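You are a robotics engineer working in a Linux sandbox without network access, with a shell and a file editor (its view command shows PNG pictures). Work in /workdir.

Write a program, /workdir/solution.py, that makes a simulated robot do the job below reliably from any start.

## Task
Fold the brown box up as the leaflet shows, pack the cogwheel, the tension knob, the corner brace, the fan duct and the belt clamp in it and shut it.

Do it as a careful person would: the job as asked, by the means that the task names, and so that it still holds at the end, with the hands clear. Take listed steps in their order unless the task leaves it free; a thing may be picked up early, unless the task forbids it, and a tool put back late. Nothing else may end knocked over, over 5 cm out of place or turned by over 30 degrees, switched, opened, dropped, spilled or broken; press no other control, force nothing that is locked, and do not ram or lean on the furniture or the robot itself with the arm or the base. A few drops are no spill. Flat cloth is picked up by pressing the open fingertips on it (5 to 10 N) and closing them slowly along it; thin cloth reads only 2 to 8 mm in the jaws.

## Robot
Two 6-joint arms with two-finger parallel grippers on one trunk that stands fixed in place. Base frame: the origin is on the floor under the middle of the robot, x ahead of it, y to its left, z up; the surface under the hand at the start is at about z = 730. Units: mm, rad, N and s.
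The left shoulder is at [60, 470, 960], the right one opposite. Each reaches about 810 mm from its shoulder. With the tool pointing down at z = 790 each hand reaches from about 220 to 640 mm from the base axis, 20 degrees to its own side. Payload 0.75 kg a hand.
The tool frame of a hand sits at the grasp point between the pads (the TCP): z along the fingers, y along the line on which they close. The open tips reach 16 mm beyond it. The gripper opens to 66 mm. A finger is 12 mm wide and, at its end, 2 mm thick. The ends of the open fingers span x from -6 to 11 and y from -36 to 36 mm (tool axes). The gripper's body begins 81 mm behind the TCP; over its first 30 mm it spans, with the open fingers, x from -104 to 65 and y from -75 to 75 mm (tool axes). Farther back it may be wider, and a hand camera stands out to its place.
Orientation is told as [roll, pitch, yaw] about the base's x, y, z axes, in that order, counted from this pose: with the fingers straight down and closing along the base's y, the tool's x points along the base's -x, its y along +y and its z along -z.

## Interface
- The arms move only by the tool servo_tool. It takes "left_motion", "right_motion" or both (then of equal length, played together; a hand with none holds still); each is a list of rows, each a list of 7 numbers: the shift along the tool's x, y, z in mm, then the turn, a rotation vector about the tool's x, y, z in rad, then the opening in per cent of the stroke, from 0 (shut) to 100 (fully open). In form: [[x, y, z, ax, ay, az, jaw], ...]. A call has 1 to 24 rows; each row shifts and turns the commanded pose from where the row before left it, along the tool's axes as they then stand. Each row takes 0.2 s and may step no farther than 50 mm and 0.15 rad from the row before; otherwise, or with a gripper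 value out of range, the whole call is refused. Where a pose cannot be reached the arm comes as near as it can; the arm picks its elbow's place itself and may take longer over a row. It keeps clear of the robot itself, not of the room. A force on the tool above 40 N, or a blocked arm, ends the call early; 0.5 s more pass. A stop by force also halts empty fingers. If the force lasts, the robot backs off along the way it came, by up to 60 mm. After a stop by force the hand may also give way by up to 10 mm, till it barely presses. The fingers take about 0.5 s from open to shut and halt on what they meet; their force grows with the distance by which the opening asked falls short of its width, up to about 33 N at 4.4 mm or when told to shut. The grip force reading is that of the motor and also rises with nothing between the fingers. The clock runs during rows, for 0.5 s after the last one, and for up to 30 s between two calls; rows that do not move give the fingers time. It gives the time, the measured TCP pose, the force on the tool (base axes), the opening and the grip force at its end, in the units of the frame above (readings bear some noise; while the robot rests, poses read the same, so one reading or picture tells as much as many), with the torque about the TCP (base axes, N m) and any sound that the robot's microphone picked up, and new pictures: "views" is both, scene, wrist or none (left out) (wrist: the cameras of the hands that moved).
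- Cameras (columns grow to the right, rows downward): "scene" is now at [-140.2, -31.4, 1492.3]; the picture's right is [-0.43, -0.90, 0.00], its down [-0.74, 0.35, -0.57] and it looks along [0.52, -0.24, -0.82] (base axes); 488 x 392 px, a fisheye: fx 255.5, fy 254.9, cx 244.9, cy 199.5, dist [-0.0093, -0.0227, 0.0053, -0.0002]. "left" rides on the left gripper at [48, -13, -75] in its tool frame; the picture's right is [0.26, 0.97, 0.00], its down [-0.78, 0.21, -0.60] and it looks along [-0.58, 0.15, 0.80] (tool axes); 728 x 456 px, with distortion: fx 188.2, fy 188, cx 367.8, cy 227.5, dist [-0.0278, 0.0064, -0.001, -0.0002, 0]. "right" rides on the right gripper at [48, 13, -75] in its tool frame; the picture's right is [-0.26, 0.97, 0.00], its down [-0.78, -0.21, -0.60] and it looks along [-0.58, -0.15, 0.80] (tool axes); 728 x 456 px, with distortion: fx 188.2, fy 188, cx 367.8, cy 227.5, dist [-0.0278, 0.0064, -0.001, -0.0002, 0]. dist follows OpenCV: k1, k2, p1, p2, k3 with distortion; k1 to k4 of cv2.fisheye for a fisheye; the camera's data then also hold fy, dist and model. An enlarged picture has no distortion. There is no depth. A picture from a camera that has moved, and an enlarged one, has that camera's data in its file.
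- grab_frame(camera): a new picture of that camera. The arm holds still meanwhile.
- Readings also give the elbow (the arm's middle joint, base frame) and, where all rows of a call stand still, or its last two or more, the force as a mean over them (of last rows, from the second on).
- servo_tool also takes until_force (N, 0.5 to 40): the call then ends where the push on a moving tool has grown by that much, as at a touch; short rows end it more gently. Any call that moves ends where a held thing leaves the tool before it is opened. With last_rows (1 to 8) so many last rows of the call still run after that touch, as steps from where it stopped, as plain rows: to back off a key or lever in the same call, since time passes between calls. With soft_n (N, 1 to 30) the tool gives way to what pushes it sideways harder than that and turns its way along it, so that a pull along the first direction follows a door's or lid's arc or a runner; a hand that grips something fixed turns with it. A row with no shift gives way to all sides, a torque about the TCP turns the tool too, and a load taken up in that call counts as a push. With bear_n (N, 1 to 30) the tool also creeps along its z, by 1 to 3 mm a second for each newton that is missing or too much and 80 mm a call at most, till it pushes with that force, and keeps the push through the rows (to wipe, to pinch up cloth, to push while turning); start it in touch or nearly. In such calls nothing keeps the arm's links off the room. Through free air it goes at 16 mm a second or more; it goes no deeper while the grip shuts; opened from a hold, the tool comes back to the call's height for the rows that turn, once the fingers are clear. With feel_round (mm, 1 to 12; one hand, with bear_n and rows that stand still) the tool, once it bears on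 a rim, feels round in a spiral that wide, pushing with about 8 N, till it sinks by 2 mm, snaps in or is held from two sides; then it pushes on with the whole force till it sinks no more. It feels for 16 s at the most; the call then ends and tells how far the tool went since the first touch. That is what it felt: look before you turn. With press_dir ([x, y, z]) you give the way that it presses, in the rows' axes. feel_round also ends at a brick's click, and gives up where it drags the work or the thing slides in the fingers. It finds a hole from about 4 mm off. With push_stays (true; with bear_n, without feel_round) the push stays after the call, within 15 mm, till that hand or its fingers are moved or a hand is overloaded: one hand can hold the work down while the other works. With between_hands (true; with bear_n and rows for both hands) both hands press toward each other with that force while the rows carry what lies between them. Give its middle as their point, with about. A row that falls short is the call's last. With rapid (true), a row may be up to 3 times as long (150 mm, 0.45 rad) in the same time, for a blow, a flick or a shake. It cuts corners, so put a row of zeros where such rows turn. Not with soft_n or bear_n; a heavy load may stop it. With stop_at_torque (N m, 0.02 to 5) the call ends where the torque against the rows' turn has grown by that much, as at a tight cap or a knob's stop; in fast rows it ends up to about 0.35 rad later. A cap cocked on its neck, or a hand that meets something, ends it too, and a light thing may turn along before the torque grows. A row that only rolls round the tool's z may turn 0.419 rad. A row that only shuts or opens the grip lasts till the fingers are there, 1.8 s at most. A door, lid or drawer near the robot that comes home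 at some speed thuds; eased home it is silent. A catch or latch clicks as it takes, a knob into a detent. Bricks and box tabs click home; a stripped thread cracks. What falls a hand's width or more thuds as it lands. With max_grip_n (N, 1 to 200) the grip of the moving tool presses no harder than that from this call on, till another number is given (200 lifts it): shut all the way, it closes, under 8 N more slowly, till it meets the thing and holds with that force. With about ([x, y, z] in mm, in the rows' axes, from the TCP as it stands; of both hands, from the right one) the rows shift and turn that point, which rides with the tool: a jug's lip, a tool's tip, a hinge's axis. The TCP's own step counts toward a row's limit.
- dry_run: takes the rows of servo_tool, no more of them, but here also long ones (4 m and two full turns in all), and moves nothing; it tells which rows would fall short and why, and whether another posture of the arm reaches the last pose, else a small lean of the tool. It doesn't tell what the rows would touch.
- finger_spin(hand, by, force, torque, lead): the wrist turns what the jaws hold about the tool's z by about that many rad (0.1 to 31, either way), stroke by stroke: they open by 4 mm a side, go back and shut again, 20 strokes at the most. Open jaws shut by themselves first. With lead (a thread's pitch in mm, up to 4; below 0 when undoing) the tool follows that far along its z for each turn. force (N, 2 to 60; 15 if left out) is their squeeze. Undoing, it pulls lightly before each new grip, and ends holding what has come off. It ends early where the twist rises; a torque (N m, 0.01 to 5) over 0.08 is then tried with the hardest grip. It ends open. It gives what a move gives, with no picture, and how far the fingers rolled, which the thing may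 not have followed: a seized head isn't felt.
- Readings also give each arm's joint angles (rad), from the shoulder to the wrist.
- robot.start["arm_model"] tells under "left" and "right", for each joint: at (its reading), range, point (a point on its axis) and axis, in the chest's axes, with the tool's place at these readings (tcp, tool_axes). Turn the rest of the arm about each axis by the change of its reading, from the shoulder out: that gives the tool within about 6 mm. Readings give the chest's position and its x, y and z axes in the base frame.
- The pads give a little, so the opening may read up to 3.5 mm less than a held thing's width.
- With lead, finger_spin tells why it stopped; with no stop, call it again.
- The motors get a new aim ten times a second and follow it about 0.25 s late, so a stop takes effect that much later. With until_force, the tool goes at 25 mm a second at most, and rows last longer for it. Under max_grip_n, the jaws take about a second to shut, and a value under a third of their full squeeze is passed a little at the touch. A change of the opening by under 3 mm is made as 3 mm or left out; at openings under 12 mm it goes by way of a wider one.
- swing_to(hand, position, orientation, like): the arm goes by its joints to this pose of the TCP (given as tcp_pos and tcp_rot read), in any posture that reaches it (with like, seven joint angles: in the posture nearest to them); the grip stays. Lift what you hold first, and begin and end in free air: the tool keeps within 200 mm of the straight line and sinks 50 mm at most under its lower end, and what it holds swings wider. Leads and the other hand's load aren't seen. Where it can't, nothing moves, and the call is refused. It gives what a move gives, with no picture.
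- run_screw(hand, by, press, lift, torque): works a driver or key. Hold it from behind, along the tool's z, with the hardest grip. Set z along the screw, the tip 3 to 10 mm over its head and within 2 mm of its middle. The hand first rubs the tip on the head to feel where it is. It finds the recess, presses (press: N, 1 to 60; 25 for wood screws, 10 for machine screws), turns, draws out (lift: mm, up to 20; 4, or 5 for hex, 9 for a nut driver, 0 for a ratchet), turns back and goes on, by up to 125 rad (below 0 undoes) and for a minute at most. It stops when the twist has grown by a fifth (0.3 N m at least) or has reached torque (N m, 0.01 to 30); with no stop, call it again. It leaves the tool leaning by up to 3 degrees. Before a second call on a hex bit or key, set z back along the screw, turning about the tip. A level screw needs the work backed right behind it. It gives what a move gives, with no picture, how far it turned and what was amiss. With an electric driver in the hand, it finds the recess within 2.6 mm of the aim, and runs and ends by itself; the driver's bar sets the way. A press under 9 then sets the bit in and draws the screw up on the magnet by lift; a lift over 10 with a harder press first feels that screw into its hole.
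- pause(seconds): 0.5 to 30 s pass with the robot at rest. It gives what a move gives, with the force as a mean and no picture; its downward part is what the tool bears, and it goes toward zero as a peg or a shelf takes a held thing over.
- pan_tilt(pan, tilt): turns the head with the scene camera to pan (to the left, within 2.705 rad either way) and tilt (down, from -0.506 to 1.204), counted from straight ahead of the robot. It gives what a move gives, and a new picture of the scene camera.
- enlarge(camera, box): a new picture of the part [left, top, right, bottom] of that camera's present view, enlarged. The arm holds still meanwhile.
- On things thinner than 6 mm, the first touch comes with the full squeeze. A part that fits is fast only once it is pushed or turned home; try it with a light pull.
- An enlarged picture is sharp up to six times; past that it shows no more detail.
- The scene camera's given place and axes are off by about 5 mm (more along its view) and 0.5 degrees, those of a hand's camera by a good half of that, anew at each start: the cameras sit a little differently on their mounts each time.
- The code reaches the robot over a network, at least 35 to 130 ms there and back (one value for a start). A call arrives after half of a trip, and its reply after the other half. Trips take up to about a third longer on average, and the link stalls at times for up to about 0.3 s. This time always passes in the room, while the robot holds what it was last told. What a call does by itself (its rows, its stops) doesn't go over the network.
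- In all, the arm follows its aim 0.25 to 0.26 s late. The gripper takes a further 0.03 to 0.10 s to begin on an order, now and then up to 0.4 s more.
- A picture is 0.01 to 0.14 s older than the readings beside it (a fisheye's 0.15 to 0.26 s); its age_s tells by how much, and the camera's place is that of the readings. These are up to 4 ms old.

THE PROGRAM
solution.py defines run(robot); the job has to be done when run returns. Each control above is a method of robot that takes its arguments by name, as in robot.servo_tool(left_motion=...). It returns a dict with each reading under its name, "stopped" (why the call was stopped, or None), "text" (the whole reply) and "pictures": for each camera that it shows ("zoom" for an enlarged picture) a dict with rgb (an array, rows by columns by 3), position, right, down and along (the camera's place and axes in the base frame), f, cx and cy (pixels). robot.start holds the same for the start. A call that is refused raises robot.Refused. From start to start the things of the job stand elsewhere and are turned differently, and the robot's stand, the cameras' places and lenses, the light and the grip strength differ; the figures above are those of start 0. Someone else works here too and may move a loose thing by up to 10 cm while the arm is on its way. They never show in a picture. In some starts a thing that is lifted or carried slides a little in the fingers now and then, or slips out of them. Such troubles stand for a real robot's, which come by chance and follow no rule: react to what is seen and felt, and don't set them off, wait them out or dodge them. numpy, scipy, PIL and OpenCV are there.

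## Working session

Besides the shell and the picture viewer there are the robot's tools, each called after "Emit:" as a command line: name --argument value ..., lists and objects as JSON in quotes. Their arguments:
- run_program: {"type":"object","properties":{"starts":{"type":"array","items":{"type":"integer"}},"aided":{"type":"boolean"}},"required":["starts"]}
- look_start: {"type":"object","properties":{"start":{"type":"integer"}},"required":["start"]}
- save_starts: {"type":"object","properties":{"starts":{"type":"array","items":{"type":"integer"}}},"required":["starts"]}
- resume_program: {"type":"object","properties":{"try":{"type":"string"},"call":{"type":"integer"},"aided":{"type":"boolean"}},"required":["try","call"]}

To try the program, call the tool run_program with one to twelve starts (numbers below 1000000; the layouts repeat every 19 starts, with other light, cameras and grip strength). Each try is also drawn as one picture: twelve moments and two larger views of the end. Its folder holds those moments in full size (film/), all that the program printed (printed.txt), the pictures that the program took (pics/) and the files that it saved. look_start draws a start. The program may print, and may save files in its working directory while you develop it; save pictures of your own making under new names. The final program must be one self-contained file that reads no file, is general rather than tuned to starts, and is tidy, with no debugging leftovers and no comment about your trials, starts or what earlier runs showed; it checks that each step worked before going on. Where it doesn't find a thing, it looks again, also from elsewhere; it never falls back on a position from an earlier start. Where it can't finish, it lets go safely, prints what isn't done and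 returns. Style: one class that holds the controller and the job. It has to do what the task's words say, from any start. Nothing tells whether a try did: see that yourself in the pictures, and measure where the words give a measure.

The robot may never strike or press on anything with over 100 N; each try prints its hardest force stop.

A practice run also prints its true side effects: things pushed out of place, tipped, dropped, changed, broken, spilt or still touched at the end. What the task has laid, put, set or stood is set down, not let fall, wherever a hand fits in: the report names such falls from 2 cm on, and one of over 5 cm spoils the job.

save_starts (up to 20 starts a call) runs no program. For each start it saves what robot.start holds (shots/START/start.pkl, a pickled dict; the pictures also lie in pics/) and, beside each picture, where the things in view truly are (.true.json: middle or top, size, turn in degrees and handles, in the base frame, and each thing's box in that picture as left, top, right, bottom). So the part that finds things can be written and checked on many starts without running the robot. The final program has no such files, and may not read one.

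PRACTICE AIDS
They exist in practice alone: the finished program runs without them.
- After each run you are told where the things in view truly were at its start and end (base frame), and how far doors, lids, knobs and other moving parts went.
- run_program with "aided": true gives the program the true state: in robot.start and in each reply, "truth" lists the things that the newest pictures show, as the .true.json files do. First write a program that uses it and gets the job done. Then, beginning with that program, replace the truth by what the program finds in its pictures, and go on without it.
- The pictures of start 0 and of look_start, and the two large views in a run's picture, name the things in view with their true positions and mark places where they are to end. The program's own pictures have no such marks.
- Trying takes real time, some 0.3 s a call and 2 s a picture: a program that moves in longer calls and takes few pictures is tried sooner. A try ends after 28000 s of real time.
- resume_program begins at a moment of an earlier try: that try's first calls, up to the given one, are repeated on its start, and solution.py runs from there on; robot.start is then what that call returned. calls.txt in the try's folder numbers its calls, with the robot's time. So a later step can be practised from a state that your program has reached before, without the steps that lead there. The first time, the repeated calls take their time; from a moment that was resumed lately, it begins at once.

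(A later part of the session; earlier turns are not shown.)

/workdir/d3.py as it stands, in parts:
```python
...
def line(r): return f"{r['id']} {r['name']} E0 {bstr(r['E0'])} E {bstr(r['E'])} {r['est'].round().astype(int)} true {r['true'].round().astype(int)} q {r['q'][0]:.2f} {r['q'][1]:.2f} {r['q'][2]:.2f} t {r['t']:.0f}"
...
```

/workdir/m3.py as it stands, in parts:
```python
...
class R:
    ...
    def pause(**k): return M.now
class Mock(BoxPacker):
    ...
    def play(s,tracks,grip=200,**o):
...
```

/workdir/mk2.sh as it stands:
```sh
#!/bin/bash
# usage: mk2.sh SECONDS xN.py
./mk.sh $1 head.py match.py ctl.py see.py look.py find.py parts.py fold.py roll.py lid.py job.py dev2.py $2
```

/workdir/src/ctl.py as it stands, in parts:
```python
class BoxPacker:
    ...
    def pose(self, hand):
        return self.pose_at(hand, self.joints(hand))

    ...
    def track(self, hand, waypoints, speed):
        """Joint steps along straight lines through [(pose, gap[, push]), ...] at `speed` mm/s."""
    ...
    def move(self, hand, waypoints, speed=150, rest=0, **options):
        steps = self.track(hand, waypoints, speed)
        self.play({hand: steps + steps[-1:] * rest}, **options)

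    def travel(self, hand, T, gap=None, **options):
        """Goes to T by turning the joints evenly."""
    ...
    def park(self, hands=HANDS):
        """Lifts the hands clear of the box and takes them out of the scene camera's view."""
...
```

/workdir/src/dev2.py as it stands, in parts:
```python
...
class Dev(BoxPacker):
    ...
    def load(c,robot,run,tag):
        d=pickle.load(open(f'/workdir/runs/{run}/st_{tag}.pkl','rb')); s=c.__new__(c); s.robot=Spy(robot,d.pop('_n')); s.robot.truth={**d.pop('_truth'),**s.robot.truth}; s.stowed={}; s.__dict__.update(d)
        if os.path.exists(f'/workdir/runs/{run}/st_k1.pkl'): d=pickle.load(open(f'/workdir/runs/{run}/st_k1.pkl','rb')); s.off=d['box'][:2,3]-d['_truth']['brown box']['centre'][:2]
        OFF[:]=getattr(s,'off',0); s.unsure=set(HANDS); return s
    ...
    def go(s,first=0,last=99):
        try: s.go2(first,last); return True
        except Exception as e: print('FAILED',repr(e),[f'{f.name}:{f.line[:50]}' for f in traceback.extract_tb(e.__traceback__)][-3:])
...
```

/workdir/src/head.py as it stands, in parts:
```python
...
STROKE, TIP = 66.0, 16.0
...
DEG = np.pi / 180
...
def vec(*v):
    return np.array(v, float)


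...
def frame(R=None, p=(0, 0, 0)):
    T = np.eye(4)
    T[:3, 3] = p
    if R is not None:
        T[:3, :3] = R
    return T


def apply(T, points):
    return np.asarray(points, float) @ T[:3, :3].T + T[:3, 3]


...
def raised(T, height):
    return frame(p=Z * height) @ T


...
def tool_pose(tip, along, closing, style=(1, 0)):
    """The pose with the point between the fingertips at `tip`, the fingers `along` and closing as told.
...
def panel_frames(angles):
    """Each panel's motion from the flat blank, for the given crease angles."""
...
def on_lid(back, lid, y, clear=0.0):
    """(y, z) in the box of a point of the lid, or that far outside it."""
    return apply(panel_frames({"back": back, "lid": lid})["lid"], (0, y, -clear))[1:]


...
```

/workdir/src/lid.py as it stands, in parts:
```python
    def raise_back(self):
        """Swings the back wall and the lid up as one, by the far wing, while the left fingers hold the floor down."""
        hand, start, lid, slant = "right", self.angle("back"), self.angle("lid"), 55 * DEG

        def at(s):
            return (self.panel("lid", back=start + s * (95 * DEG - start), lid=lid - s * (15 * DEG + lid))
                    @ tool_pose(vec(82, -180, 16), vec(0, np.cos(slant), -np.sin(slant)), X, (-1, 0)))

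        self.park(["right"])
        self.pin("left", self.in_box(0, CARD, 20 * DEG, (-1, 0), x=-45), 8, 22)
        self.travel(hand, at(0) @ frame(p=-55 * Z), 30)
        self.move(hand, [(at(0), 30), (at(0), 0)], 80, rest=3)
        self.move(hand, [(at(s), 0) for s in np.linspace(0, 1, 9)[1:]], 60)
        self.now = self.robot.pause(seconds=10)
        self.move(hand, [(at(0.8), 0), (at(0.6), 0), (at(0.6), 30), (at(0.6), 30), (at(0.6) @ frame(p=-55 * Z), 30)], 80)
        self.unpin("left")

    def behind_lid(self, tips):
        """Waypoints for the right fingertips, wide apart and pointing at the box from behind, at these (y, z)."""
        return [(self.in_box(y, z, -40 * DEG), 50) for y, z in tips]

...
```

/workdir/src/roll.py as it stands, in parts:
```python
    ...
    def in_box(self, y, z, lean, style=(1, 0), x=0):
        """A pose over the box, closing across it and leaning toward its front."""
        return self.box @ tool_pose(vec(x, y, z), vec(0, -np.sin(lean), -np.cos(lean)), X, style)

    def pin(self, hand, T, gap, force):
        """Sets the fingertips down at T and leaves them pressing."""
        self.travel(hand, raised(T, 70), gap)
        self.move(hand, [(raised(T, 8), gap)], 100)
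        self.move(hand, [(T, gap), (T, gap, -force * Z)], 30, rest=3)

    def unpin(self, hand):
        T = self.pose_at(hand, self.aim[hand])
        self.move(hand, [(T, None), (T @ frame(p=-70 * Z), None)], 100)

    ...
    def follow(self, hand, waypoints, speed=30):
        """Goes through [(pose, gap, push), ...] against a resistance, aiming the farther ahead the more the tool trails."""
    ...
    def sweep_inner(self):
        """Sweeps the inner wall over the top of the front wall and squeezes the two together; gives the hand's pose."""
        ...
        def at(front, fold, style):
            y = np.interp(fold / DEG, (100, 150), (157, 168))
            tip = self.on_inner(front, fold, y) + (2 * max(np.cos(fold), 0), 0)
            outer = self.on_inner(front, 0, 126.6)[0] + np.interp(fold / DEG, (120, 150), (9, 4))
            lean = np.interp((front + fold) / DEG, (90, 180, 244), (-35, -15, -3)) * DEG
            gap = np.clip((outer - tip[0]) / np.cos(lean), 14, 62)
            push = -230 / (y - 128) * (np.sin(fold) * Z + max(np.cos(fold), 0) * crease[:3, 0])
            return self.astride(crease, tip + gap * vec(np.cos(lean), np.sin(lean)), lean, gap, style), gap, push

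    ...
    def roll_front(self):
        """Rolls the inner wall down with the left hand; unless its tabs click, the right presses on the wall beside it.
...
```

```bash
cd /workdir; cut -c1-200 runs/069_start24/log.txt | head -50; diff old/src_ctx10/roll.py src/roll.py | head -120
```

```text
== 6 the front wall (call 338)
   > 342 shift 
353 t934 inner (336,-104,0.4) [51,4,13]true[48,2,20]
   > 353 with_floor_held roll_front
     360l 145,36|134,44 w14 F7,5 (335,-103,0.0) 48,2,20
     361l 90,61|78,68 w14 F12,2  89,3,20
     362l 85,64|67,71 w19 F16,2  91,10,28
     363l 85,63|67,70 w19 F-4,5  91,10,30
     364l 87,59|70,66 w19 F-7,4  91,10,32
     365l 94,58|71,64 w24 F13,8  91,11,32
     366l 92,57|70,63 w23 F15,8  92,13,34
     367l 91,55|65,60 w27 F8,10  92,25,41
     368l 94,51|64,52 w30 F10,12  90,48,46
     369l 93,49|64,50 w30 F12,10  90,52,46
     370l 92,50|63,51 w30 F14,9  90,53,46
     371l 93,49|61,49 w32 F4,12  91,56,46
     372l 92,38|55,38 w38 F4,8  91,65,57
     373l 93,36|56,36 w38 F-14,6  90,72,57
     374l 93,36|56,36 w38 F-10,4  90,73,57
     375l 89,27|54,27 w35 F16,6  87,84,54
     376l 88,27|53,27 w35 F5,2  87,84,53
     377l 88,27|53,27 w35 F-11,2  87,84,52
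     378l 85,15|54,15 w31 F2,6  88,91,60
     379l 86,14|54,14 w31 F-6,5  88,91,60
     380l 86,14|54,14 w31 F0,5  88,92,60
     381l 82,13|74,13 w8 F-9,8 (335,-104,0.0) 90,71,109
   :: 382 ['heard: click, click']
     382l 82,11|74,11 w9 F7,30  90,80,101
     383l 82,5|73,5 w9 F-8,21  90,80,100
     384l 82,3|73,3 w9 F0,23  90,80,100
     385l 82,3|73,3 w9 F-12,24  90,80,100
     386l 93,3|71,3 w22 F1,16  89,80,99
     387l 90,70|67,70 w24 F2,-7  89,80,99
     388r -41,72 w7 F-2,-6  89,80,99
397 t1011 inner (337,-104,-0.0) [90,87,91]true[89,80,99]
   > 397 press 
407 t1038 inner (337,-104,-0.0) [90,90,88]
END cpu 19 {'side-': 89, 'flap': 0, 'lid': 0, 'wing+': 0, 'front': 89, 'top': 91, 'side+': 89, 'back': 0, 'front ear-': 90, 'inner': 88, 'front ear+': 90, 'back ear-': 86, 'back ear+': 92, 'wing-': 0}
6,7c6,7
<         def at(s, style):
<             return blend(self.box, goal, s) @ tool_pose(vec(86.5, 0, 27), -Z, X, style)
---
>         def at(s, style, x=86.5):
>             return blend(self.box, goal, s) @ tool_pose(vec(x, 0, 27), -Z, X, style)
11,13c11,13
<         self.travel(hand, raised(T, 60), 30)
<         self.move(hand, [(T, 30)], 80, rest=1)
<         self.move(hand, [(T, 0), (T, 0), (T, 0), (T, 0, push)], 40)
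---
>         self.travel(hand, raised(at(0, style, 92), 60), 50)
>         self.move(hand, [(at(0, style, 92), 50)], 80, rest=1)
>         self.move(hand, [(T, 24), (T, 0), (T, 0), (T, 0), (T, 0, push)], 40)
18,20c18,20
<     def in_box(self, y, z, lean, style):
<         """A pose over the box's middle line, closing across the box and leaning toward its front."""
<         return self.box @ tool_pose(vec(0, y, z), vec(0, -np.sin(lean), -np.cos(lean)), X, style)
---
>     def in_box(self, y, z, lean, style=(1, 0), x=0):
>         """A pose over the box, closing across it and leaning toward its front."""
>         return self.box @ tool_pose(vec(x, y, z), vec(0, -np.sin(lean), -np.cos(lean)), X, style)
30c30
<         self.move(hand, [(T, None), (raised(T, 70), None)], 100)
---
>         self.move(hand, [(T, None), (T @ frame(p=-70 * Z), None)], 100)
46,50d45
<     def with_floor_held(self, step):
<         self.pin("right", self.in_box(-40, CARD, -0.5, (1, 0)), 8, 24)
<         step()
<         self.unpin("right")
< 
60a56
>         self.pin("right", self.in_box(-40, CARD, -0.5), 8, 24)
67a64
>         self.unpin("right")
76c73
<                 ahead = np.clip(ahead + 0.7 * missing, -12, 12)
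---
>                 ahead = np.clip(ahead + 0.7 * missing, -9, 9)
81,85c78,80
<     def roll_front(self):
<         """Sweeps the inner wall over the top of the front wall, squeezes the two together and drags the tabs down.
< 
<         The fingertip first bears near the double crease, so that the crease that is farther from it folds too."""
<         hand, crease = "left", self.front_crease()
---
>     def sweep_inner(self):
>         """Sweeps the inner wall over the top of the front wall and squeezes the two together; gives the hand's pose."""
>         hand, crease = "left", self.front_crease() @ frame(p=-57 * Y)
89c84
<             y = np.interp(fold / DEG, (105, 154), (148, 170))
---
>             y = np.interp(fold / DEG, (100, 150), (157, 168))
92c87
<             lean = np.interp(front + fold, np.radians((90, 180)), (-35 * DEG, 0))
---
>             lean = np.interp((front + fold) / DEG, (90, 180, 244), (-35, -15, -3)) * DEG
94c89
<             push = -220 / (y - 128) * (np.sin(fold) * Z + max(np.cos(fold), 0) * crease[:3, 0])
---
>             push = -230 / (y - 128) * (np.sin(fold) * Z + max(np.cos(fold), 0) * crease[:3, 0])
101,103c96,97
<         over = [(np.pi / 2, b) for b in np.linspace(fold, 154 * DEG, 9)[1:]]
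<         style = self.easiest(hand, lambda style: [at(*a, style)[0] for a in rise[::3] + over[1::3]] + [pinched(3, style)],
<                              tilts=(0, 10, -10, 20, -20))
---
>         over = [(np.pi / 2, b) for b in np.linspace(fold, 152 * DEG, 9)[1:]]
>         style = self.easiest(hand, lambda style: [at(*a, style)[0] for a in rise[::3] + over[1::3]] + [pinched(6, style)], tilts=(0,))
108c102
<         ahead = frame(p=self.follow(hand, [at(*a, style) for a in over]) * (0, 0, 1))
---
>         lower = self.follow(hand, [at(*a, style) for a in over])[2]
110c104
<             self.move(hand, [(ahead @ pinched(z, style), 0, -6 * Z)], 25, rest=4)
---
>             self.move(hand, [(pinched(z + lower, style), 0, -6 * Z)], 25, rest=4)
112,116c106,131
<                 break
<         for grip in (20, 14, 10, 7):
<             self.move(hand, [(pinched(3, style), 0, -22 * Z)], 40, rest=2, grip=grip)
<         self.move(hand, [(pinched(3, style), 24, -10 * Z)], 20, rest=2)
<         self.move(hand, [(pinched(3, style), 24), (pinched(70, style), 24)], 80)
---
>                 return pinched(z, style)
>         raise Stopped("the inner wall does not close")
> 
>     def roll_front(self):
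>         """Rolls the inner wall down with the left hand; unless its tabs click, the right presses on the wall beside it.
> 
>         Till then the right holds the far side upright, which keeps the box in place and stops the front wall."""
>         side = self.in_box(-38, 24, -35 * DEG, x=86.5)
>         self.travel("right", raised(side, 60), 40)
>         self.move("right", [(side, 40)], 80, rest=1)
>         self.move("right", [(side, 0), (side, 0), (side, 0), (side, 0, -10 * Z)], 40)
>         wall = self.sweep_inner()
>         self.move("left", [(wall, 0, -16 * Z)], 40, rest=2, grip=11)
>         self.move("right", [(side, 0), (side, 30), (side, 30), (raised(side, 70), 30)], 100)
>         if self.clicks < 2:
>             y = apply(np.linalg.inv(self.box) @ self.pose("left"), (0, 0, -20))[1] - 2
>             top = self.box @ tool_pose(vec(-50, y, 49), -Z, Y, (1, -30 * DEG))
>             aside = frame(p=70 * Z - 110 * self.box[:3, 1]) @ top
>             self.travel("right", aside, 0)
>             self.move("right", [(raised(top, 35), 0), (raised(top, 10), 0)], 80)
>             for force in (0, 10, 18, 24, 29, 34):
>                 if self.clicks < 2:
>                     self.move("right", [(top, 0, -force * Z)], 20, rest=2)
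>             self.move("right", [(top, 0), (raised(top, 25), 0), (aside, 0)], 80)
>         self.move("left", [(wall, 24, -8 * Z)], 20, rest=2)
>         self.move("left", [(wall, 24), (raised(wall, 65), 24)], 80)
```

```bash
cd /workdir; cut -c1-160 runs/073_start26/log.txt | head -60; ls runs/073_start26/ | head -30; ls runs/073_start26/pics | head -50
```

```text
== 12 shutting the lid (call 773)
778 t1920 lid (339,-12,-0.5) [35,0]true[30,5]
   > 778 close_lid 
     785r -299,13 w50 F-1,5 (340,-11,0.0) 31,5,71
     786r -255,12 w50 F-2,5  31,5,71
     787r -202,11 w50 F-4,5  39,6,71
     788r -158,12 w50 F-6,6  49,8,71
     789r -125,43 w50 F-2,-8  62,11,71
     790r -87,61 w50 F-7,4  89,10,71
     791r -87,61 w50 F-7,5  89,10,71
     792r -87,61 w50 F-7,3 (339,-11,0.0) 90,10,71
     793r -78,109 w50 F-1,-6  90,10,71
     794r -38,101 w50 F-8,4  91,40,71
     795l 78,47 w50 F2,11 (339,-10,0.0) 91,40,71
     796r -28,94 w50 F-10,4 (332,-7,2.0) 91,50,71
     796l 76,47 w21 F3,12  91,50,71
     797r -26,91 w50 F-14,10 (336,8,0.0) 91,51,75
     797l 63,47 w40 F3,0  91,51,75
     798r -30,94 w50 F-19,18 (344,27,-1.0) 91,47,93
     798l 48,45 w40 F9,-2  91,47,93
   !! 799 servo_tool stopped in row 7 (right hand): the force on the tool passed its limit at 40 N (the readings are from after the
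     799r -31,95 w50 F-5,2 (351,39,-3.0) 89,49,96
     799l 42,44 w20 F5,1  89,49,96
   STOP close_lid self.play({"right": steps, "left": sliding}) 
   ?? locate 806 q 0.82 moved 50 (351,37,-3.0)
809 t1988 lid (353,38,-3.5) [44,30]true[78,36]
   > 811 shift 
     813r -1,27 w50 F2,4 (352,38,-3.0) 47,25,71
     814r -2,25 w2 F14,6 (354,38,-4.0) 47,25,71
     815r -3,25 w2 F14,-0 (332,-5,-1.0) 69,25,71
     816r -2,89 w30 F-1,-6 (332,-6,-1.0) 46,25,71
   ?? locate 818 q 0.79 moved 2 (334,-8,-0.9)
820 t2012 lid (332,-6,-1.3) [42,30]true[46,25]
FAILED Unfinished('limit') ['told:try: f()', 'shut:self.attempt(self.close_lid)', "attempt:if s.LIMIT<0: raise Unfinished('limit')"]
calls.txt
film
film.png
log.txt
p0776_S_lid.pkl
p0776_S_lid.png
p0778_W_lid.pkl
p0778_W_lid.png
p0806_S_lid.pkl
p0806_S_lid.png
p0808_W_lid.pkl
p0808_W_lid.png
p0810_S_lid.pkl
p0810_S_lid.png
p0818_S_lid.pkl
p0818_S_lid.png
p0820_W_lid.pkl
p0820_W_lid.png
pics
printed.txt
solution.py
st_778.pkl
st_811.pkl
st_820.pkl
st_k12.pkl
839_zoom.json
839_zoom.png
842_zoom.json
842_zoom.png
844_zoom.json
844_zoom.png
851_scene.json
851_scene.png
852_scene.json
852_scene.png
853_scene.json
853_scene.png
854_scene.json
854_scene.png
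855_scene.json
855_scene.png
856_scene.json
856_scene.png
857_scene.json
857_scene.png
858_scene.json
858_scene.png
859_scene.json
859_scene.png
860_scene.json
860_scene.png
861_scene.json
861_scene.png
862_scene.json
862_scene.png
863_scene.json
863_scene.png
864_scene.json
864_scene.png
865_scene.json
865_scene.png
872_zoom.json
872_zoom.png
874_zoom.json
874_zoom.png
876_zoom.json
876_zoom.png
877_zoom.json
877_zoom.png
879_scene.json
879_scene.png
880_scene.json
880_scene.png
881_scene.json
881_scene.png
```

```bash
cd /workdir
cat src/see.py; cat src/parts.py | sed -n 100,172p
```

```text
    # ---- the cameras

    def camera_in_tool(self, hand, picture):
        return np.linalg.inv(chain(hand, self.joints(hand))[0]) @ camera_pose(picture)

    def hand_camera(self, hand, in_tool):
        """Where a camera that is said to sit at `in_tool` truly is."""
        e = self.errors[hand]
        return self.pose(hand) @ frame(turn(e[9:12]) @ in_tool[:3, :3], in_tool[:3, 3] + e[6:9])

    def view(self, camera, points):
        """An enlarged picture that holds the points, and where its camera truly is."""
        plain = self.plain[camera]
        size = vec(*plain["rgb"].shape[1::-1])
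        pose = self.scene_error @ camera_pose(plain) if camera == "scene" else self.hand_camera(camera, self.in_tool[camera])
        pixels = np.clip(project(plain, pose, points), 0, size)
        middle, half = (pixels.max(0) + pixels.min(0)) / 2, np.maximum(np.ptp(pixels, axis=0) / 2 + 2, 30)
        if camera == "scene":
            half = half.max()
        box = np.r_[np.maximum(middle - half, 0), np.minimum(middle + half, size)]
        picture = self.robot.enlarge(camera=camera, box=[int(v) for v in box])["pictures"]["zoom"]
        if camera == "scene":
            return picture, self.scene_error @ camera_pose(picture)
        pose, rgb = self.hand_camera(camera, self.camera_in_tool(camera, picture)), np.array(picture["rgb"])
        for k in (1, -1):
            finger = project(picture, pose, apply(self.pose(camera), OPEN_FINGER * (1, k, 1)))
            cv2.fillConvexPoly(rgb, cv2.convexHull(np.int32(finger)), 0)
        return {**picture, "rgb": rgb}, pose

    def search(self, profiles, offsets, J, spread, start, rounds=14, wide=True):
        """The parameters at which most line pieces meet a peak of their profiles (cross-entropy search)."""
        rows, step = np.arange(len(profiles)), offsets[1] - offsets[0]
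        sharp = np.maximum(profiles, 0)
        blurred = gaussian_filter1d(sharp, 3, axis=1) * 1.5
        mean, cov = np.zeros(len(spread)), np.diag(spread ** 2) * (1 if wide else 0.1)
        for k in range(rounds):
            table = blurred if wide and k < 6 else sharp
            tried = self.rng.multivariate_normal(mean, cov, 5000 if wide and k < 3 else 800)
            at = np.clip((tried @ J.T - offsets[0]) / step, 0, len(offsets) - 1.001)
            low = at.astype(int)
            score = (table[rows, low] + (at - low) * (table[rows, low + 1] - table[rows, low])).sum(1)
            best = tried[np.argsort(0.25 * (((tried + start) / spread) ** 2).sum(1) - score)[:60]]
            mean, cov = best.mean(0), np.cov(best.T) + 0.1 * cov
        at = np.clip(np.round((J @ mean - offsets[0]) / step).astype(int), 0, len(offsets) - 1)
        return mean, profiles[rows, at]

    def place_camera(self, picture, pose, spread):
        """Fits a camera's pose to the dark lines of the flat blank; gives it with its information matrix."""
        shades, brown = brown_shades(picture)
        ends = []
        for a, b, width in DARK_LINES:
            cuts = np.linspace(vec(*a, CARD), vec(*b, CARD), max(1, round(np.hypot(*np.subtract(a, b)) / 22)) + 1)
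            ends += [(p, q, width) for p, q in zip(cuts, cuts[1:])]
        A, B = (apply(self.box, [e[i] for e in ends]) for i in (0, 1))
        widths, middle, along = np.array([e[2] for e in ends]), (A + B) / 2, unit(B - A)
        moved = np.zeros(6)
        for reach in (34, 20, 18):
            sight = middle - pose[:3, 3]
            normal = unit(np.cross(along, sight))
            offsets = np.arange(-reach, reach + 0.1, 0.5)
            points = (A[:, None, None] + (B - A)[:, None, None] * np.linspace(0.05, 0.95, 12)[:, None]
                      + normal[:, None, None] * offsets[:, None, None])
            pixels = project(picture, pose, points)
            light, seen = sample(shades, pixels).mean(2), sample(brown, pixels).min(2)
            sigma = 2 * np.maximum(widths * np.abs((normal * np.cross(along, Z)).sum(1)) / 2.2,
                                   0.8 * np.linalg.norm(sight, axis=1) / picture["f"])
            profiles = np.array([np.tanh(gaussian_filter1d(g, s, order=2, mode="nearest") * s * s / 0.03)
                                 * (gaussian_filter1d(v, 1.2 * s, mode="nearest") > 0.97)
                                 for g, v, s in zip(light, seen, sigma)])
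            J = -np.c_[normal, np.cross(sight, normal)]
            step, scores = self.search(profiles, offsets, J, spread, moved, wide=reach > 30)
            moved += step
            pose = frame(turn(step[3:]) @ pose[:3, :3], pose[:3, 3] + step[:3])
        good = scores > 0.2
        if good.sum() < 20 or good.sum() < 0.8 * (scores != 0).sum():
            return None
        return pose, J[good].T @ J[good] / 0.6 ** 2

    def find_blank(self):
        """Finds the flat blank by matching its dark lines in a top view of the table."""
        low, high, step = vec(100, -680), vec(700, 260), 2.0
        picture, pose = self.view("scene", [vec(x, y, TABLE) for x in (210, 620) for y in (-600, 150)])
        pixels = project(picture, pose, table_grid(low, high, step, CARD))
        light, seen = (sample(image, pixels) for image in brown_shades(picture))
        seen = cv2.erode(seen, np.ones((9, 9))) > 0.9
        dark = (np.tanh((cv2.GaussianBlur(light, (0, 0), 3) - cv2.GaussianBlur(light, (0, 0), 1)) / 0.02) * seen)
        dark, best = np.float32(dark), []
        for yaw in np.radians(np.arange(-180, 180, 1.5)):
            lines, R = np.zeros((321, 321), np.float32), turn(Z * yaw)[:2, :2]
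            for a, b, _ in DARK_LINES:
                cv2.line(lines, *(tuple(int(v) for v in (R @ p / step + 160)[::-1] * 16) for p in (a, b)), 1, 1, shift=4)
            lines = cv2.GaussianBlur(lines, (0, 0), 1) - cv2.GaussianBlur(lines, (0, 0), 3)
            match = cv2.filter2D(dark, -1, lines, borderType=cv2.BORDER_CONSTANT)
            best.append((match.max(), yaw, np.unravel_index(match.argmax(), match.shape)))
        _, yaw, cell = max(best)
        self.box = frame(turn(Z * yaw), (*(low + step * np.array(cell)), TABLE))
        fit = self.place_camera(picture, pose, vec(3, 3, 3, 0.005, 0.005, 0.02))
        return fit and (np.linalg.inv(self.box) @ fit[0], fit[1], camera_pose(picture))

    def calibrate(self, scene_fit):
        """Works out the errors of both arms and all cameras from views of the blank; tells whether enough showed it."""
        views = []
        for hand in HANDS:
            for offset, lean, heading, roll in (
                    ((0, 10, 190), 0.25, 0.0, 0.0), ((-30, 50, 120), 0.55, -0.7, -0.5), ((20, -20, 130), 0.2, 0.8, -1.3),
                    ((30, 40, 110), 0.5, 0.7, -0.8), ((10, 0, 150), 0.0, 0.0, -0.2), ((-20, 30, 110), 0.1, 0.0, 1.0),
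                    ((0, 60, 150), 0.4, -0.3, 1.9)):
                T = self.viewpoint(hand, offset, lean, heading, roll)
                if T is None:
                    continue
                self.travel(hand, T, STROKE, views="wrist")
                picture = self.now["pictures"][hand]
                in_tool = self.camera_in_tool(hand, picture)
                fit = self.place_camera(picture, self.hand_camera(hand, in_tool), vec(7, 7, 5, 0.04, 0.04, 0.04))
                if fit:
                    views.append((hand, self.joints(hand), in_tool, np.linalg.inv(self.box) @ fit[0], fit[1]))
                    self.adjust(views, scene_fit)
            self.move(hand, [(frame(p=(0, 0, 60)) @ self.pose_at(hand, self.aim[hand]), None)])
            self.travel(hand, self.park_pose(hand))
        return min(sum(v[0] == h for v in views) for h in HANDS) >= 4

    def viewpoint(self, hand, offset, lean, heading, roll):
        """A pose over the blank, leaning away from the arm's shoulder, drawn in till the arm reaches it."""
        s = SIDE[hand]
        tip = self.box[:3, 3] + offset
        tip[0] = np.clip(tip[0], 310, 420)
        for _ in range(12):
            out = unit((tip - shoulder(hand)) * (1, 1, 0))
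            R = turn(np.cross(turn(Z * s * heading) @ out, Z) * lean) @ turn(Z * s * roll) @ DOWN
            q = self.joints_for(hand, frame(R, tip))
            if q is not None and q[2] > 0.7 and q[4] > 0.3:
                return frame(R, tip)
            tip = tip - out * 15 * (q is None or q[2] <= 0.7)
            lean += 0.04 if q is None or q[2] <= 0.7 else -0.08
        return None

    def adjust(self, views, scene_fit):
        """Least squares over all views for the arms' errors, the scene camera's error and the blank's place."""
        one_arm = [0.02, 0.01, 0.01, 0.04, 0.04, 0.04] + [3] * 3 + [0.006] * 3 + [3] * 3 + [0.005] * 3
        spread = np.array(one_arm * 2 + [5] * 3 + [0.009] * 3 + [50, 50, 0.3])
        box, scene = self.box, scene_fit[2]

        def unpack(x):
            self.errors = {"right": x[:18], "left": x[18:36]}
            self.scene_error = frame(p=x[36:39]) @ about(scene[:3, 3], x[39:42])
            self.box = frame(turn(Z * x[44]) @ box[:3, :3], box[:3, 3] + (x[42], x[43], 0))

        def weight(information):
            noise = np.linalg.inv(information + np.diag(vec(9, 9, 9, 0.05, 0.05, 0.05) ** -2))
            return np.linalg.cholesky(np.linalg.inv(noise + np.diag(vec(0.3, 0.3, 0.3, 1e-3, 1e-3, 1e-3) ** 2))).T

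        def misfit(x):
            unpack(x)
            pairs = [(self.scene_error @ scene, scene_fit[0])]
            for hand, q, in_tool, seen, _ in views:
                e = self.errors[hand]
                pairs.append((self.pose_at(hand, q) @ frame(turn(e[9:12]) @ in_tool[:3, :3], in_tool[:3, 3] + e[6:9]), seen))
            out = []
            for (held, seen), w in zip(pairs, weights):
                seen = self.box @ seen
                r = w @ np.r_[seen[:3, 3] - held[:3, 3], cv2.Rodrigues(seen[:3, :3] @ held[:3, :3].T)[0].ravel()]
                out.append(r / (1 + r @ r / 30) ** 0.25)
            return np.concatenate(out + [x / spread])

        weights = [weight(scene_fit[1])] + [weight(v[4]) for v in views]
        x = np.zeros(len(spread))
        x[:36] = np.r_[self.errors["right"], self.errors["left"]]
        for _ in range(4):
            r = misfit(x)
            J = np.array([(misfit(x + d * 1e-3) - r) / 1e-3 for d in np.diag(spread)]).T
            x = x - np.linalg.lstsq(J, r, rcond=None)[0] * spread
        self.misfit = misfit(x)

    def prepare(self):
        """Finds the blank and calibrates the arms on it, anew if it was pushed meanwhile."""
        for hand in HANDS:
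            self.swing(hand, self.joints_for(hand, self.park_pose(hand)))
        for pan in (-0.2, -0.3, -0.1, -0.5, 0.1):
            self.now = self.robot.pan_tilt(pan=pan, tilt=0.95)
            self.plain["scene"], self.scene_error = self.now["pictures"]["scene"], np.eye(4)
            self.errors = {h: np.zeros(18) for h in HANDS}
            scene_fit = self.find_blank()
            if scene_fit and self.calibrate(scene_fit):
                before = self.box
                self.glance("base")
                if self.away_from(before) < 7:
                    return
        raise Unfinished("the flat box was not found")
        self.move(hand, [(end, gap), (end, gap), (raised(end, 80), gap)], 100)

    def set_aside(self, name, zone):
        """Takes a part to a free spot outside the zone, within easy reach of an arm."""
        points = table_grid((260, -200), (620, 300), 20, 0).reshape(-1, 3)
        room = self.room(name)(points)
        reach = np.min([np.linalg.norm((points - shoulder(h))[:, :2], axis=1) for h in HANDS], axis=0)
        costs = (0.03 * np.maximum(75 - room, 0) + 0.01 * np.maximum(reach - 540, 0)
                 + 0.004 * np.clip(160 - points[:, 1], 0, 150) + 0.002 * np.maximum(points[:, 1] - 200, 0))
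        spots = [(p, c) for p, c, r in zip(points, costs, room) if r > 42 and depth_in(zone, p) < -55]
        plan = self.plan_carry(name, spots, np.arange(12) * 30 * DEG, 50)
        if not plan:
            raise Unfinished(f"the {name} is out of reach")
        self.attempt(self.carry, name, *plan)

    def zone(self, goal):
        """The ground that the box covers on its way to `goal`, with room for a finger before its front."""
        points = np.r_[self.outline(self.box), self.outline(goal)]
        if self.angles["front"] < 30 * DEG and self.angles["front ear+"] > 45 * DEG:
            points = np.r_[points, apply(goal, [(0, 225, 0)])]
        return cv2.convexHull(np.float32(points[:, :2]))

    def clear_way(self, goal):
        """Sets aside the parts that lie in the box's way; tells whether there were any."""
        zone = self.zone(goal)
        for tries in range(14):
            self.survey()
            in_way = [name for name, (pose, _) in self.parts.items()
                      if depth_in(zone, pose[:3, 3]) > -40 and not self.inside(pose[:3, 3])]
            if not in_way:
                return tries > 0
            self.set_aside(max(in_way, key=lambda name: self.parts[name][0][1, 3]), zone)
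        raise Unfinished("the parts could not be cleared from the box's way")

    def inside(self, point):
        """Whether a point lies between the walls of the folded box."""
        x, y, _ = apply(np.linalg.inv(self.box), point)
        return self.angles["front"] > 80 * DEG and abs(x) < 80 and abs(y) < 75

    def look_inside(self):
        """Looks into the box from above and notes where the parts in it lie."""
        hand = self.overlook(self.box[:3, 3] - 78 * self.box[:3, 1], -self.box[:3, 1], (-10,), 300)
        view = self.view(hand, apply(self.box, prism(across((90, -85), (90, 85)), 48)))
        grid = table_grid(self.box[:2, 3] - 130, self.box[:2, 3] + 130, 1.0, 15)
        colours = colour_map(view, grid)
        self.stowed = {}
        for number, name in enumerate(PARTS):
            for outline in blobs(colours == number, grid, 150):
                centre = vec(*cv2.minAreaRect(np.float32(outline))[0], TABLE)
                if self.inside(centre):
                    self.stowed[name] = centre

    def pack(self):
        for _ in range(16):
            self.bring_to(PACKING_SPOT, "base")
            self.look_inside()
            missing = [name for name in PARTS if name not in self.stowed]
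            if not missing:
                return
            self.survey()
            if not self.parts:
                continue
            name = min(self.parts, key=lambda name: self.parts[name][0][1, 3])
            places = [apply(self.box, (x, y, CARD + 0.5)) for x, y in PLACES_IN_BOX]
            spots = [(p, 0.02 * k + 0.1 * sum(max(46 - np.linalg.norm((p - q)[:2]), 0) for q in self.stowed.values()))
                     for k, p in enumerate(places)]
            yaw = rotvec(self.box[:3, :3])[2]
            plan = self.plan_carry(name, spots, (yaw + np.pi / 2, yaw - np.pi / 2), 20)
            if plan:
                self.attempt(self.carry, name, *plan)
            else:
                self.set_aside(name, self.zone(self.box))
        raise Unfinished(f"not in the box: {', '.join(missing)}")
```

```bash
cd /workdir; cp -r src old/src_ctx11; python3 - <<'EOF'
import re
s=open('src/roll.py').read()
s=s.replace("y = np.interp(fold / DEG, (100, 150), (157, 168))","y = np.interp(fold / DEG, (105, 154), (148, 170))")
s=s.replace("np.interp(fold / DEG, (120, 150), (9, 4))","np.interp(fold / DEG, (120, 150), (12, 7))")
s=s.replace('''"""Sweeps the inner wall over the top of the front wall and squeezes the two together; gives the hand's pose."""''','''"""Sweeps the inner wall over the top of the front wall and squeezes the two together; gives the hand's pose.

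        The fingertip first bears near the double crease, so that the crease that is farther from it folds too."""''')
i=s.index("    def roll_front")
s=s[:i]+'''    def roll_front(self):
        """Rolls the inner wall down with the left hand and drags its tabs into their slots.

        The right holds the far side upright meanwhile, which keeps the box in place and stops the front wall."""
        side = self.in_box(-38, 24, -35 * DEG, x=86.5)
        self.travel("right", raised(side, 60), 40)
        self.move("right", [(side, 40)], 80, rest=1)
        self.move("right", [(side, 0), (side, 0), (side, 0), (side, 0, -10 * Z)], 40)
        wall = self.sweep_inner()
        for grip in (20, 14, 10, 7):
            self.move("left", [(wall, 0, -20 * Z)], 40, rest=2, grip=grip)
        self.move("left", [(wall, 24, -8 * Z)], 20, rest=2)
        self.move("left", [(wall, 24), (raised(wall, 65), 24)], 80)
        self.move("right", [(side, 0), (side, 30), (side, 30), (raised(side, 70), 30)], 100)
'''
open('src/roll.py','w').write(s)

s=open('src/lid.py').read()
i=s.index("    def behind_lid")
s=s[:i]+'''    def clasp(self, front, rear):
        """The pose and the gap that put the two fingertips at these (y, z) over the box's middle line."""
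        closing = vec(0, *(front - rear))
        return self.box @ tool_pose(vec(0, *(front + rear) / 2), np.cross(closing, X), closing), np.linalg.norm(closing)

    def lower_lid(self):
        """Pushes the back wall up from low down and strokes the lid over till its flap hangs above the front wall."""
        def behind(tip, lean=40, gap=14):
            return self.clasp(vec(*tip), tip - gap * vec(np.cos(lean * DEG), np.sin(lean * DEG)))

        start = min(on_lid(self.angle("back"), self.angle("lid"), -279)[0], -127) - 55
        self.travel("right", *behind((start, 160)))
        self.move("right", [behind((start, 16))], 100)
        self.move("right", [behind(tip) for tip in ((-146, 16), (-130, 34), (-115, 50), (-96, 59), (-83, 63))], 45, rest=2)
        self.move("right", [behind(on_lid(90 * DEG, angle * DEG, -183), lean, gap)
                            + (self.box[:3, :3] @ vec(0, np.cos(angle * DEG), -np.sin(angle * DEG)) * 3,)
                            for angle, lean, gap in ((12, 40, 40), (28, 40, 60), (43, 37, 65), (56, 35, 65))], 35, rest=1)

    def tuck_flap(self):
        """Bends the flap in with the left fingertips and takes it down inside the front wall.

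        One right fingertip keeps the lid down meanwhile and the other backs the back wall."""
        forward, back = self.box[:3, 1], 87 * DEG

        def hold(slope, *push):
            return self.clasp(on_lid(back, np.pi - back - slope * DEG, -184), vec(-84.5, 33)) + push

        def bend(slope, flap, push=np.zeros(3), clear=0):
            angles = {"back": back, "lid": np.pi - back - slope * DEG, "flap": flap * DEG}
            _, y, z = apply(panel_frames(angles)["flap"], (0, -299, -clear))
            return self.in_box(y + 6, z - 5, 40 * DEG, (-1, 0)), 50, push

        self.move("right", [hold(28, -3 * Z), hold(22, -4 * Z)], 25, rest=2)
        _, y, z = apply(np.linalg.inv(self.box) @ self.pose("right"), (0, self.now["right_width"] / 2, TIP))
        slope = np.arctan2(z - 48.5, y + 84.5) / DEG
        self.move("left", [bend(slope, 65, clear=25)], 80)
        self.move("left", [bend(slope, 65)], 40)
        self.follow("left", [bend(slope, 88, -4 * forward)])
        self.move("right", [hold(22, 5 * forward - 5 * Z)])
        ahead = frame(p=self.follow("left", [bend(slope, 108, -8 * forward)]))
        down = [bend(s, 108, -8 * forward - f * Z) for s, f in ((16, 2), (10, 5))]
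        self.play({"left": self.track("left", [(ahead @ T, gap, push) for T, gap, push in down], 18),
                   "right": self.track("right", [hold(16, 5 * forward - 7 * Z), hold(9, 4 * forward - 9 * Z)], 12)})
        self.move("right", [hold(7, -9 * Z)], rest=2)
        self.unpin("left")
        self.move("right", [hold(4, -9 * Z)], 20, rest=2)

    def close_lid(self):
        self.park(["right"])
        self.pin("left", self.in_box(77, 50, 40 * DEG, (-1, 0)), 50, 20)
        self.lower_lid()
        self.unpin("left")
        self.tuck_flap()
        self.pin("left", self.in_box(55, 49, 40 * DEG, (-1, 0)), 50, 5)
        self.now = self.robot.pause(seconds=20)
        self.unpin("right")
        self.unpin("left")
'''
open('src/lid.py','w').write(s)
EOF
python3 m3.py
```

```text
roll_front 0 0 ok n 22 near [34. 21.] plate [163.   3.] low [32.  2.] {'right': 1.23, 'left': 0.83}
roll_front 15 15 ok n 22 near [34. 21.] plate [165.   3.] low [31.  2.] {'right': 1.23, 'left': 0.84}
roll_front -15 -15 ok n 22 near [34. 21.] plate [157.   3.] low [34.  2.] {'right': 1.23, 'left': 0.8}
roll_front 15 -15 ok n 22 near [34. 21.] plate [165.   0.] low [32.  2.] {'right': 1.23, 'left': 0.54}
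roll_front -15 15 ok n 22 near [34. 21.] plate [153.   3.] low [32.  2.] {'right': 1.23, 'left': 1.02}
raise_back 0 0 ok n 8 near [20.  5.] plate [11.  2.] low [25.  2.] {'right': 0.96, 'left': 1.05}
raise_back 15 15 ok n 8 near [20.  5.] plate [25.  2.] low [26.  2.] {'right': 0.74, 'left': 1.1}
raise_back -15 -15 ok n 8 near [19.  5.] plate [-3.  2.] low [23.  2.] {'right': 1.13, 'left': 0.98}
raise_back 15 -15 ok n 8 near [19.  5.] plate [26.  2.] low [21.  2.] {'right': 0.97, 'left': 0.87}
raise_back -15 15 ok n 8 near [21.  5.] plate [-4.  2.] low [28.  2.] {'right': 0.93, 'left': 1.19}
close_lid 0 0 ok n 23 near [61. 18.] plate [66.  2.] low [29.  5.] {'right': 1.23, 'left': 1.52}
close_lid 15 15 ok n 23 near [61. 18.] plate [81.  2.] low [29.  5.] {'right': 1.23, 'left': 1.52}
close_lid -15 -15 ok n 23 near [61. 18.] plate [52.  2.] low [29.  5.] {'right': 1.23, 'left': 1.52}
close_lid 15 -15 ok n 23 near [61. 18.] plate [81.  2.] low [29.  5.] {'right': 1.23, 'left': 1.52}
close_lid -15 15 ok n 23 near [61. 18.] plate [52.  2.] low [29.  5.] {'right': 1.23, 'left': 1.52}
```

```bash
cd /workdir; sed -i 's/self.move("right", \[(side, 0), (side, 30), (side, 30), (raised(side, 70), 30)\], 100)/self.move("right", [(side, 0), (side, 30), (side, 30), (side @ frame(p=-70 * Z), 30)], 100)/' src/roll.py
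sed -i 's/self.in_box(0, CARD, 20 \* DEG, (-1, 0), x=-45)/self.in_box(5, CARD, 30 * DEG, (-1, 0), x=-48)/' src/lid.py; python3 m3.py | head -10
cat > src/x30.py <<'EOF'
def run(robot):
    global TRACE,CHUNK,ZMAX,FULL
    t=robot.start['clock']
    if t<1200:
        d=Dev.load(robot,'063_start24','338'); d.angles['front']=50*DEG
        TRACE=('front','top','inner','side+'); CHUNK=12; ZMAX=100; d.QUIET=('shift','press','carry'); d.LIMIT=7; d.go(6,6)
    else:
        d=Dev.load(robot,'071_start26','773'); TRACE=('back','lid','flap'); CHUNK=7
        d.QUIET=(); d.LIMIT=2; d.go(12,12)
    TRACE=False; d.park(); robot.pause(seconds=20); robot.grab_frame(camera='scene')
EOF
./mk2.sh 3000 x30.py
```

```text
roll_front 0 0 ok n 22 near [38. 20.] plate [163.   3.] low [32.  2.] {'right': 1.23, 'left': 0.83}
roll_front 15 15 ok n 22 near [38. 20.] plate [165.   3.] low [31.  2.] {'right': 1.23, 'left': 0.84}
roll_front -15 -15 ok n 22 near [38. 20.] plate [157.   3.] low [34.  2.] {'right': 1.23, 'left': 0.8}
roll_front 15 -15 ok n 22 near [38. 20.] plate [165.   0.] low [32.  2.] {'right': 1.23, 'left': 0.54}
roll_front -15 15 ok n 22 near [38. 20.] plate [153.   3.] low [32.  2.] {'right': 1.23, 'left': 1.02}
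raise_back 0 0 ok n 8 near [54.  5.] plate [5. 2.] low [2. 2.] {'right': 0.96, 'left': 1.31}
raise_back 15 15 ok n 8 near [54.  5.] plate [20.  2.] low [3. 2.] {'right': 0.74, 'left': 1.35}
raise_back -15 -15 ok n 8 near [54.  5.] plate [-9.  2.] low [1. 2.] {'right': 1.13, 'left': 1.26}
raise_back 15 -15 ok n 8 near [56.  5.] plate [20.  2.] low [-1.  2.] {'right': 0.97, 'left': 1.18}
raise_back -15 15 ok n 8 near [52.  5.] plate [-9.  2.] low [5. 2.] {'right': 0.93, 'left': 1.43}
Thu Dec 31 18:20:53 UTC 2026
```

Emit:
resume_program --try "071_start26" --call 773 --aided true

```text
start 26: the program ran to its end; ended at 2021 s after 39 calls; force stops 1, the hardest at 48 N; side effects: none; picture: runs/075_start26/film.png
truly, at the start (base frame, mm): brown box middle [438.0, -230.0, 731.0], turned 175.0 degrees; cogwheel middle [310.0, 88.0, 738.0], turned -22.0 degrees; brown box inside top [438.0, -232.0, 733.0], turned 175.0 degrees; tension knob middle [624.0, 105.0, 738.0], turned 96.0 degrees; corner brace middle [415.0, 3.0, 739.0], turned -96.0 degrees; fan duct middle [494.0, 56.0, 738.0], turned -9.0 degrees; belt clamp middle [431.0, 88.0, 738.0], turned 29.0 degrees; brown box back wall middle [429.0, -334.0, 731.0], turned to -0.0 degrees (shut 90.0, open 0.0); brown box left side middle [547.0, -240.0, 731.0], turned to 0.0 degrees (shut 90.0, open 0.0); brown box front wall middle [447.0, -126.0, 731.0], turned to -0.0 degrees (shut 90.0, open 0.0); brown box right side middle [329.0, -221.0, 731.0], turned to -0.0 degrees (shut 90.0, open 0.0); brown box left back ear middle [537.0, -343.0, 731.0], turned to 0.0 degrees (shut 90.0, open 0.0); top bearing middle [375.0, 260.0, 735.0], turned -90.0 degrees; hand knob middle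 [315.0, 260.0, 739.0], turned -90.0 degrees; brown box wall top middle [449.0, -100.0, 731.0], turned to -0.0 degrees (shut 90.0, open 0.0); bed spacer middle [440.0, 275.0, 738.0], turned -90.0 degrees
truly, at the end (base frame, mm): brown box middle [335.0, -9.0, 731.0], turned 180.0 degrees; cogwheel middle [332.0, -19.0, 741.0], turned -62.0 degrees; brown box inside top [335.0, -10.0, 733.0], turned 180.0 degrees; tension knob middle [377.0, 9.0, 741.0], turned -155.0 degrees; corner brace middle [379.0, -47.0, 742.0], turned -89.0 degrees; fan duct middle [286.0, -45.0, 741.0], turned 0.0 degrees; belt clamp middle [285.0, 10.0, 741.0], turned -1.0 degrees; brown box lid flap middle [333.0, -255.0, 847.0], turned to 70.8 degrees (shut 90.0, open 0.0); bed plate middle [365.0, 345.0, 734.0], turned -94.0 degrees; top bridge middle [320.0, 510.0, 738.0], turned -88.0 degrees; bed spacer middle [440.0, 375.0, 738.0], turned -90.0 degrees; brown box lid middle [333.0, -197.0, 786.0], turned to 20.4 degrees (shut 90.0, open 0.0); brown box right lid wing middle [253.0, -189.0, 802.0], turned to 94.3 degrees (shut 90.0, open 0.0); brown box left lid wing middle [416.0, -190.0, 802.0], turned to 89.3 degrees (shut 90.0, open 0.0); bed spacer middle [440.0, 325.0, 738.0], turned -90.0 degrees; hand knob middle [315.0, 260.0, 739.0], turned -90.0 degrees
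truly, parts that move: brown box back wall turns from 90 (shut) to 0 (open) degrees: -0 at the start, -0 to 29.6 on the way, 14.3 at the end; brown box left side turns from 90 (shut) to 0 (open) degrees: 0 at the start, 0 to 89.9 on the way, 89.8 at the end; brown box front wall turns from 90 (shut) to 0 (open) degrees: -0 at the start, -0 to 89.4 on the way, 89.4 at the end; brown box right side turns from 90 (shut) to 0 (open) degrees: -0 at the start, -0 to 89.7 on the way, 89.7 at the end; brown box left back ear turns from 90 (shut) to 0 (open) degrees: 0 at the start, 0 to 91.8 on the way, 91.6 at the end; brown box wall top turns from 90 (shut) to 0 (open) degrees: -0 at the start, -0 to 93.5 on the way, 93.5 at the end; brown box inner wall turns from 90 (shut) to 0 (open) degrees: 85.8 at the start, 85.6 to 85.8 on the way, 85.6 at the end; brown box right back ear turns from 90 (shut) to 0 (open) degrees: 91.4 at the start, 91.3 to 91.4 on the way, 91.3 at the end
```

```bash
cd /workdir; cut -c1-200 runs/075_start26/log.txt | head -60
```

```text
== 12 shutting the lid (call 773)
778 t1920 lid (340,-12,-0.2) [31,5]
   > 778 close_lid 
     785r -299,18|-310,9 w14 F-1,5 (340,-11,0.0) 30,5,71
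     786r -239,18|-250,9 w14 F-2,6  30,5,71
   !! 787 servo_tool stopped in row 8 (right hand): the force on the tool passed its limit at 48 N (the readings are from after the
     787r -224,23|-234,14 w14 F1,0 (343,30,0.0) 14,26,77
   STOP close_lid self.lower_lid() 
   ?? locate 795 q 0.71 moved 53 (342,41,-2.0)
   ?? locate 795 q 0.79 moved 53 (345,41,0.1)
798 t1970 lid (344,41,-0.8) [11,26]true[15,21]
   > 800 shift 
     802r -1,30 w50 F1,4 (343,42,-1.0) 15,21,71
     803r -1,26 w2 F10,5 (343,41,-1.0) 15,21,71
     804r -3,26 w2 F13,0 (334,-7,0.0) 31,21,71
     805r -2,88 w30 F-0,-6 (335,-8,0.0) 31,21,71
809 t1993 lid (335,-9,-0.2) [7,31]true[14,20]
FAILED Unfinished('limit') ['told:try: f()', 'shut:self.attempt(self.close_lid)', "attempt:if s.LIMIT<0: raise Unfinished('limit')"]
```

```bash
cd /workdir; ls runs/075_start26/pics runs/075_start26/film | tr '\n' ' '; python3 - <<'EOF'
import cv2,glob,numpy as np
fs=sorted(glob.glob('/workdir/runs/075_start26/pics/*scene.png'))[:3]
ims=[cv2.resize(cv2.imread(f)[60:330,100:400],None,fx=2,fy=2,interpolation=cv2.INTER_CUBIC) for f in fs]
cv2.imwrite('/workdir/v/a.png',np.hstack(ims))
EOF
```

```text
runs/075_start26/film: 00_1911s.png 01_1939s.png 02_1941s.png 03_1941s.png 04_1943s.png 05_1979s.png 06_1981s.png 07_1983s.png 08_1985s.png 09_1985s.png 10_2021s.png 11_2021s.png  runs/075_start26/pics: 840_zoom.json 840_zoom.png 843_zoom.json 843_zoom.png 845_zoom.json 845_zoom.png 852_scene.json 852_scene.png 853_scene.json 853_scene.png 854_scene.json 854_scene.png 862_zoom.json 862_zoom.png 864_zoom.json 864_zoom.png 866_zoom.json 866_zoom.png 867_zoom.json 867_zoom.png 869_scene.json 869_scene.png 870_scene.json 870_scene.png 871_scene.json 871_scene.png 872_scene.json 872_scene.png 874_zoom.json 874_zoom.png 876_zoom.json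 876_zoom.png 879_scene.json 879_scene.png 
```

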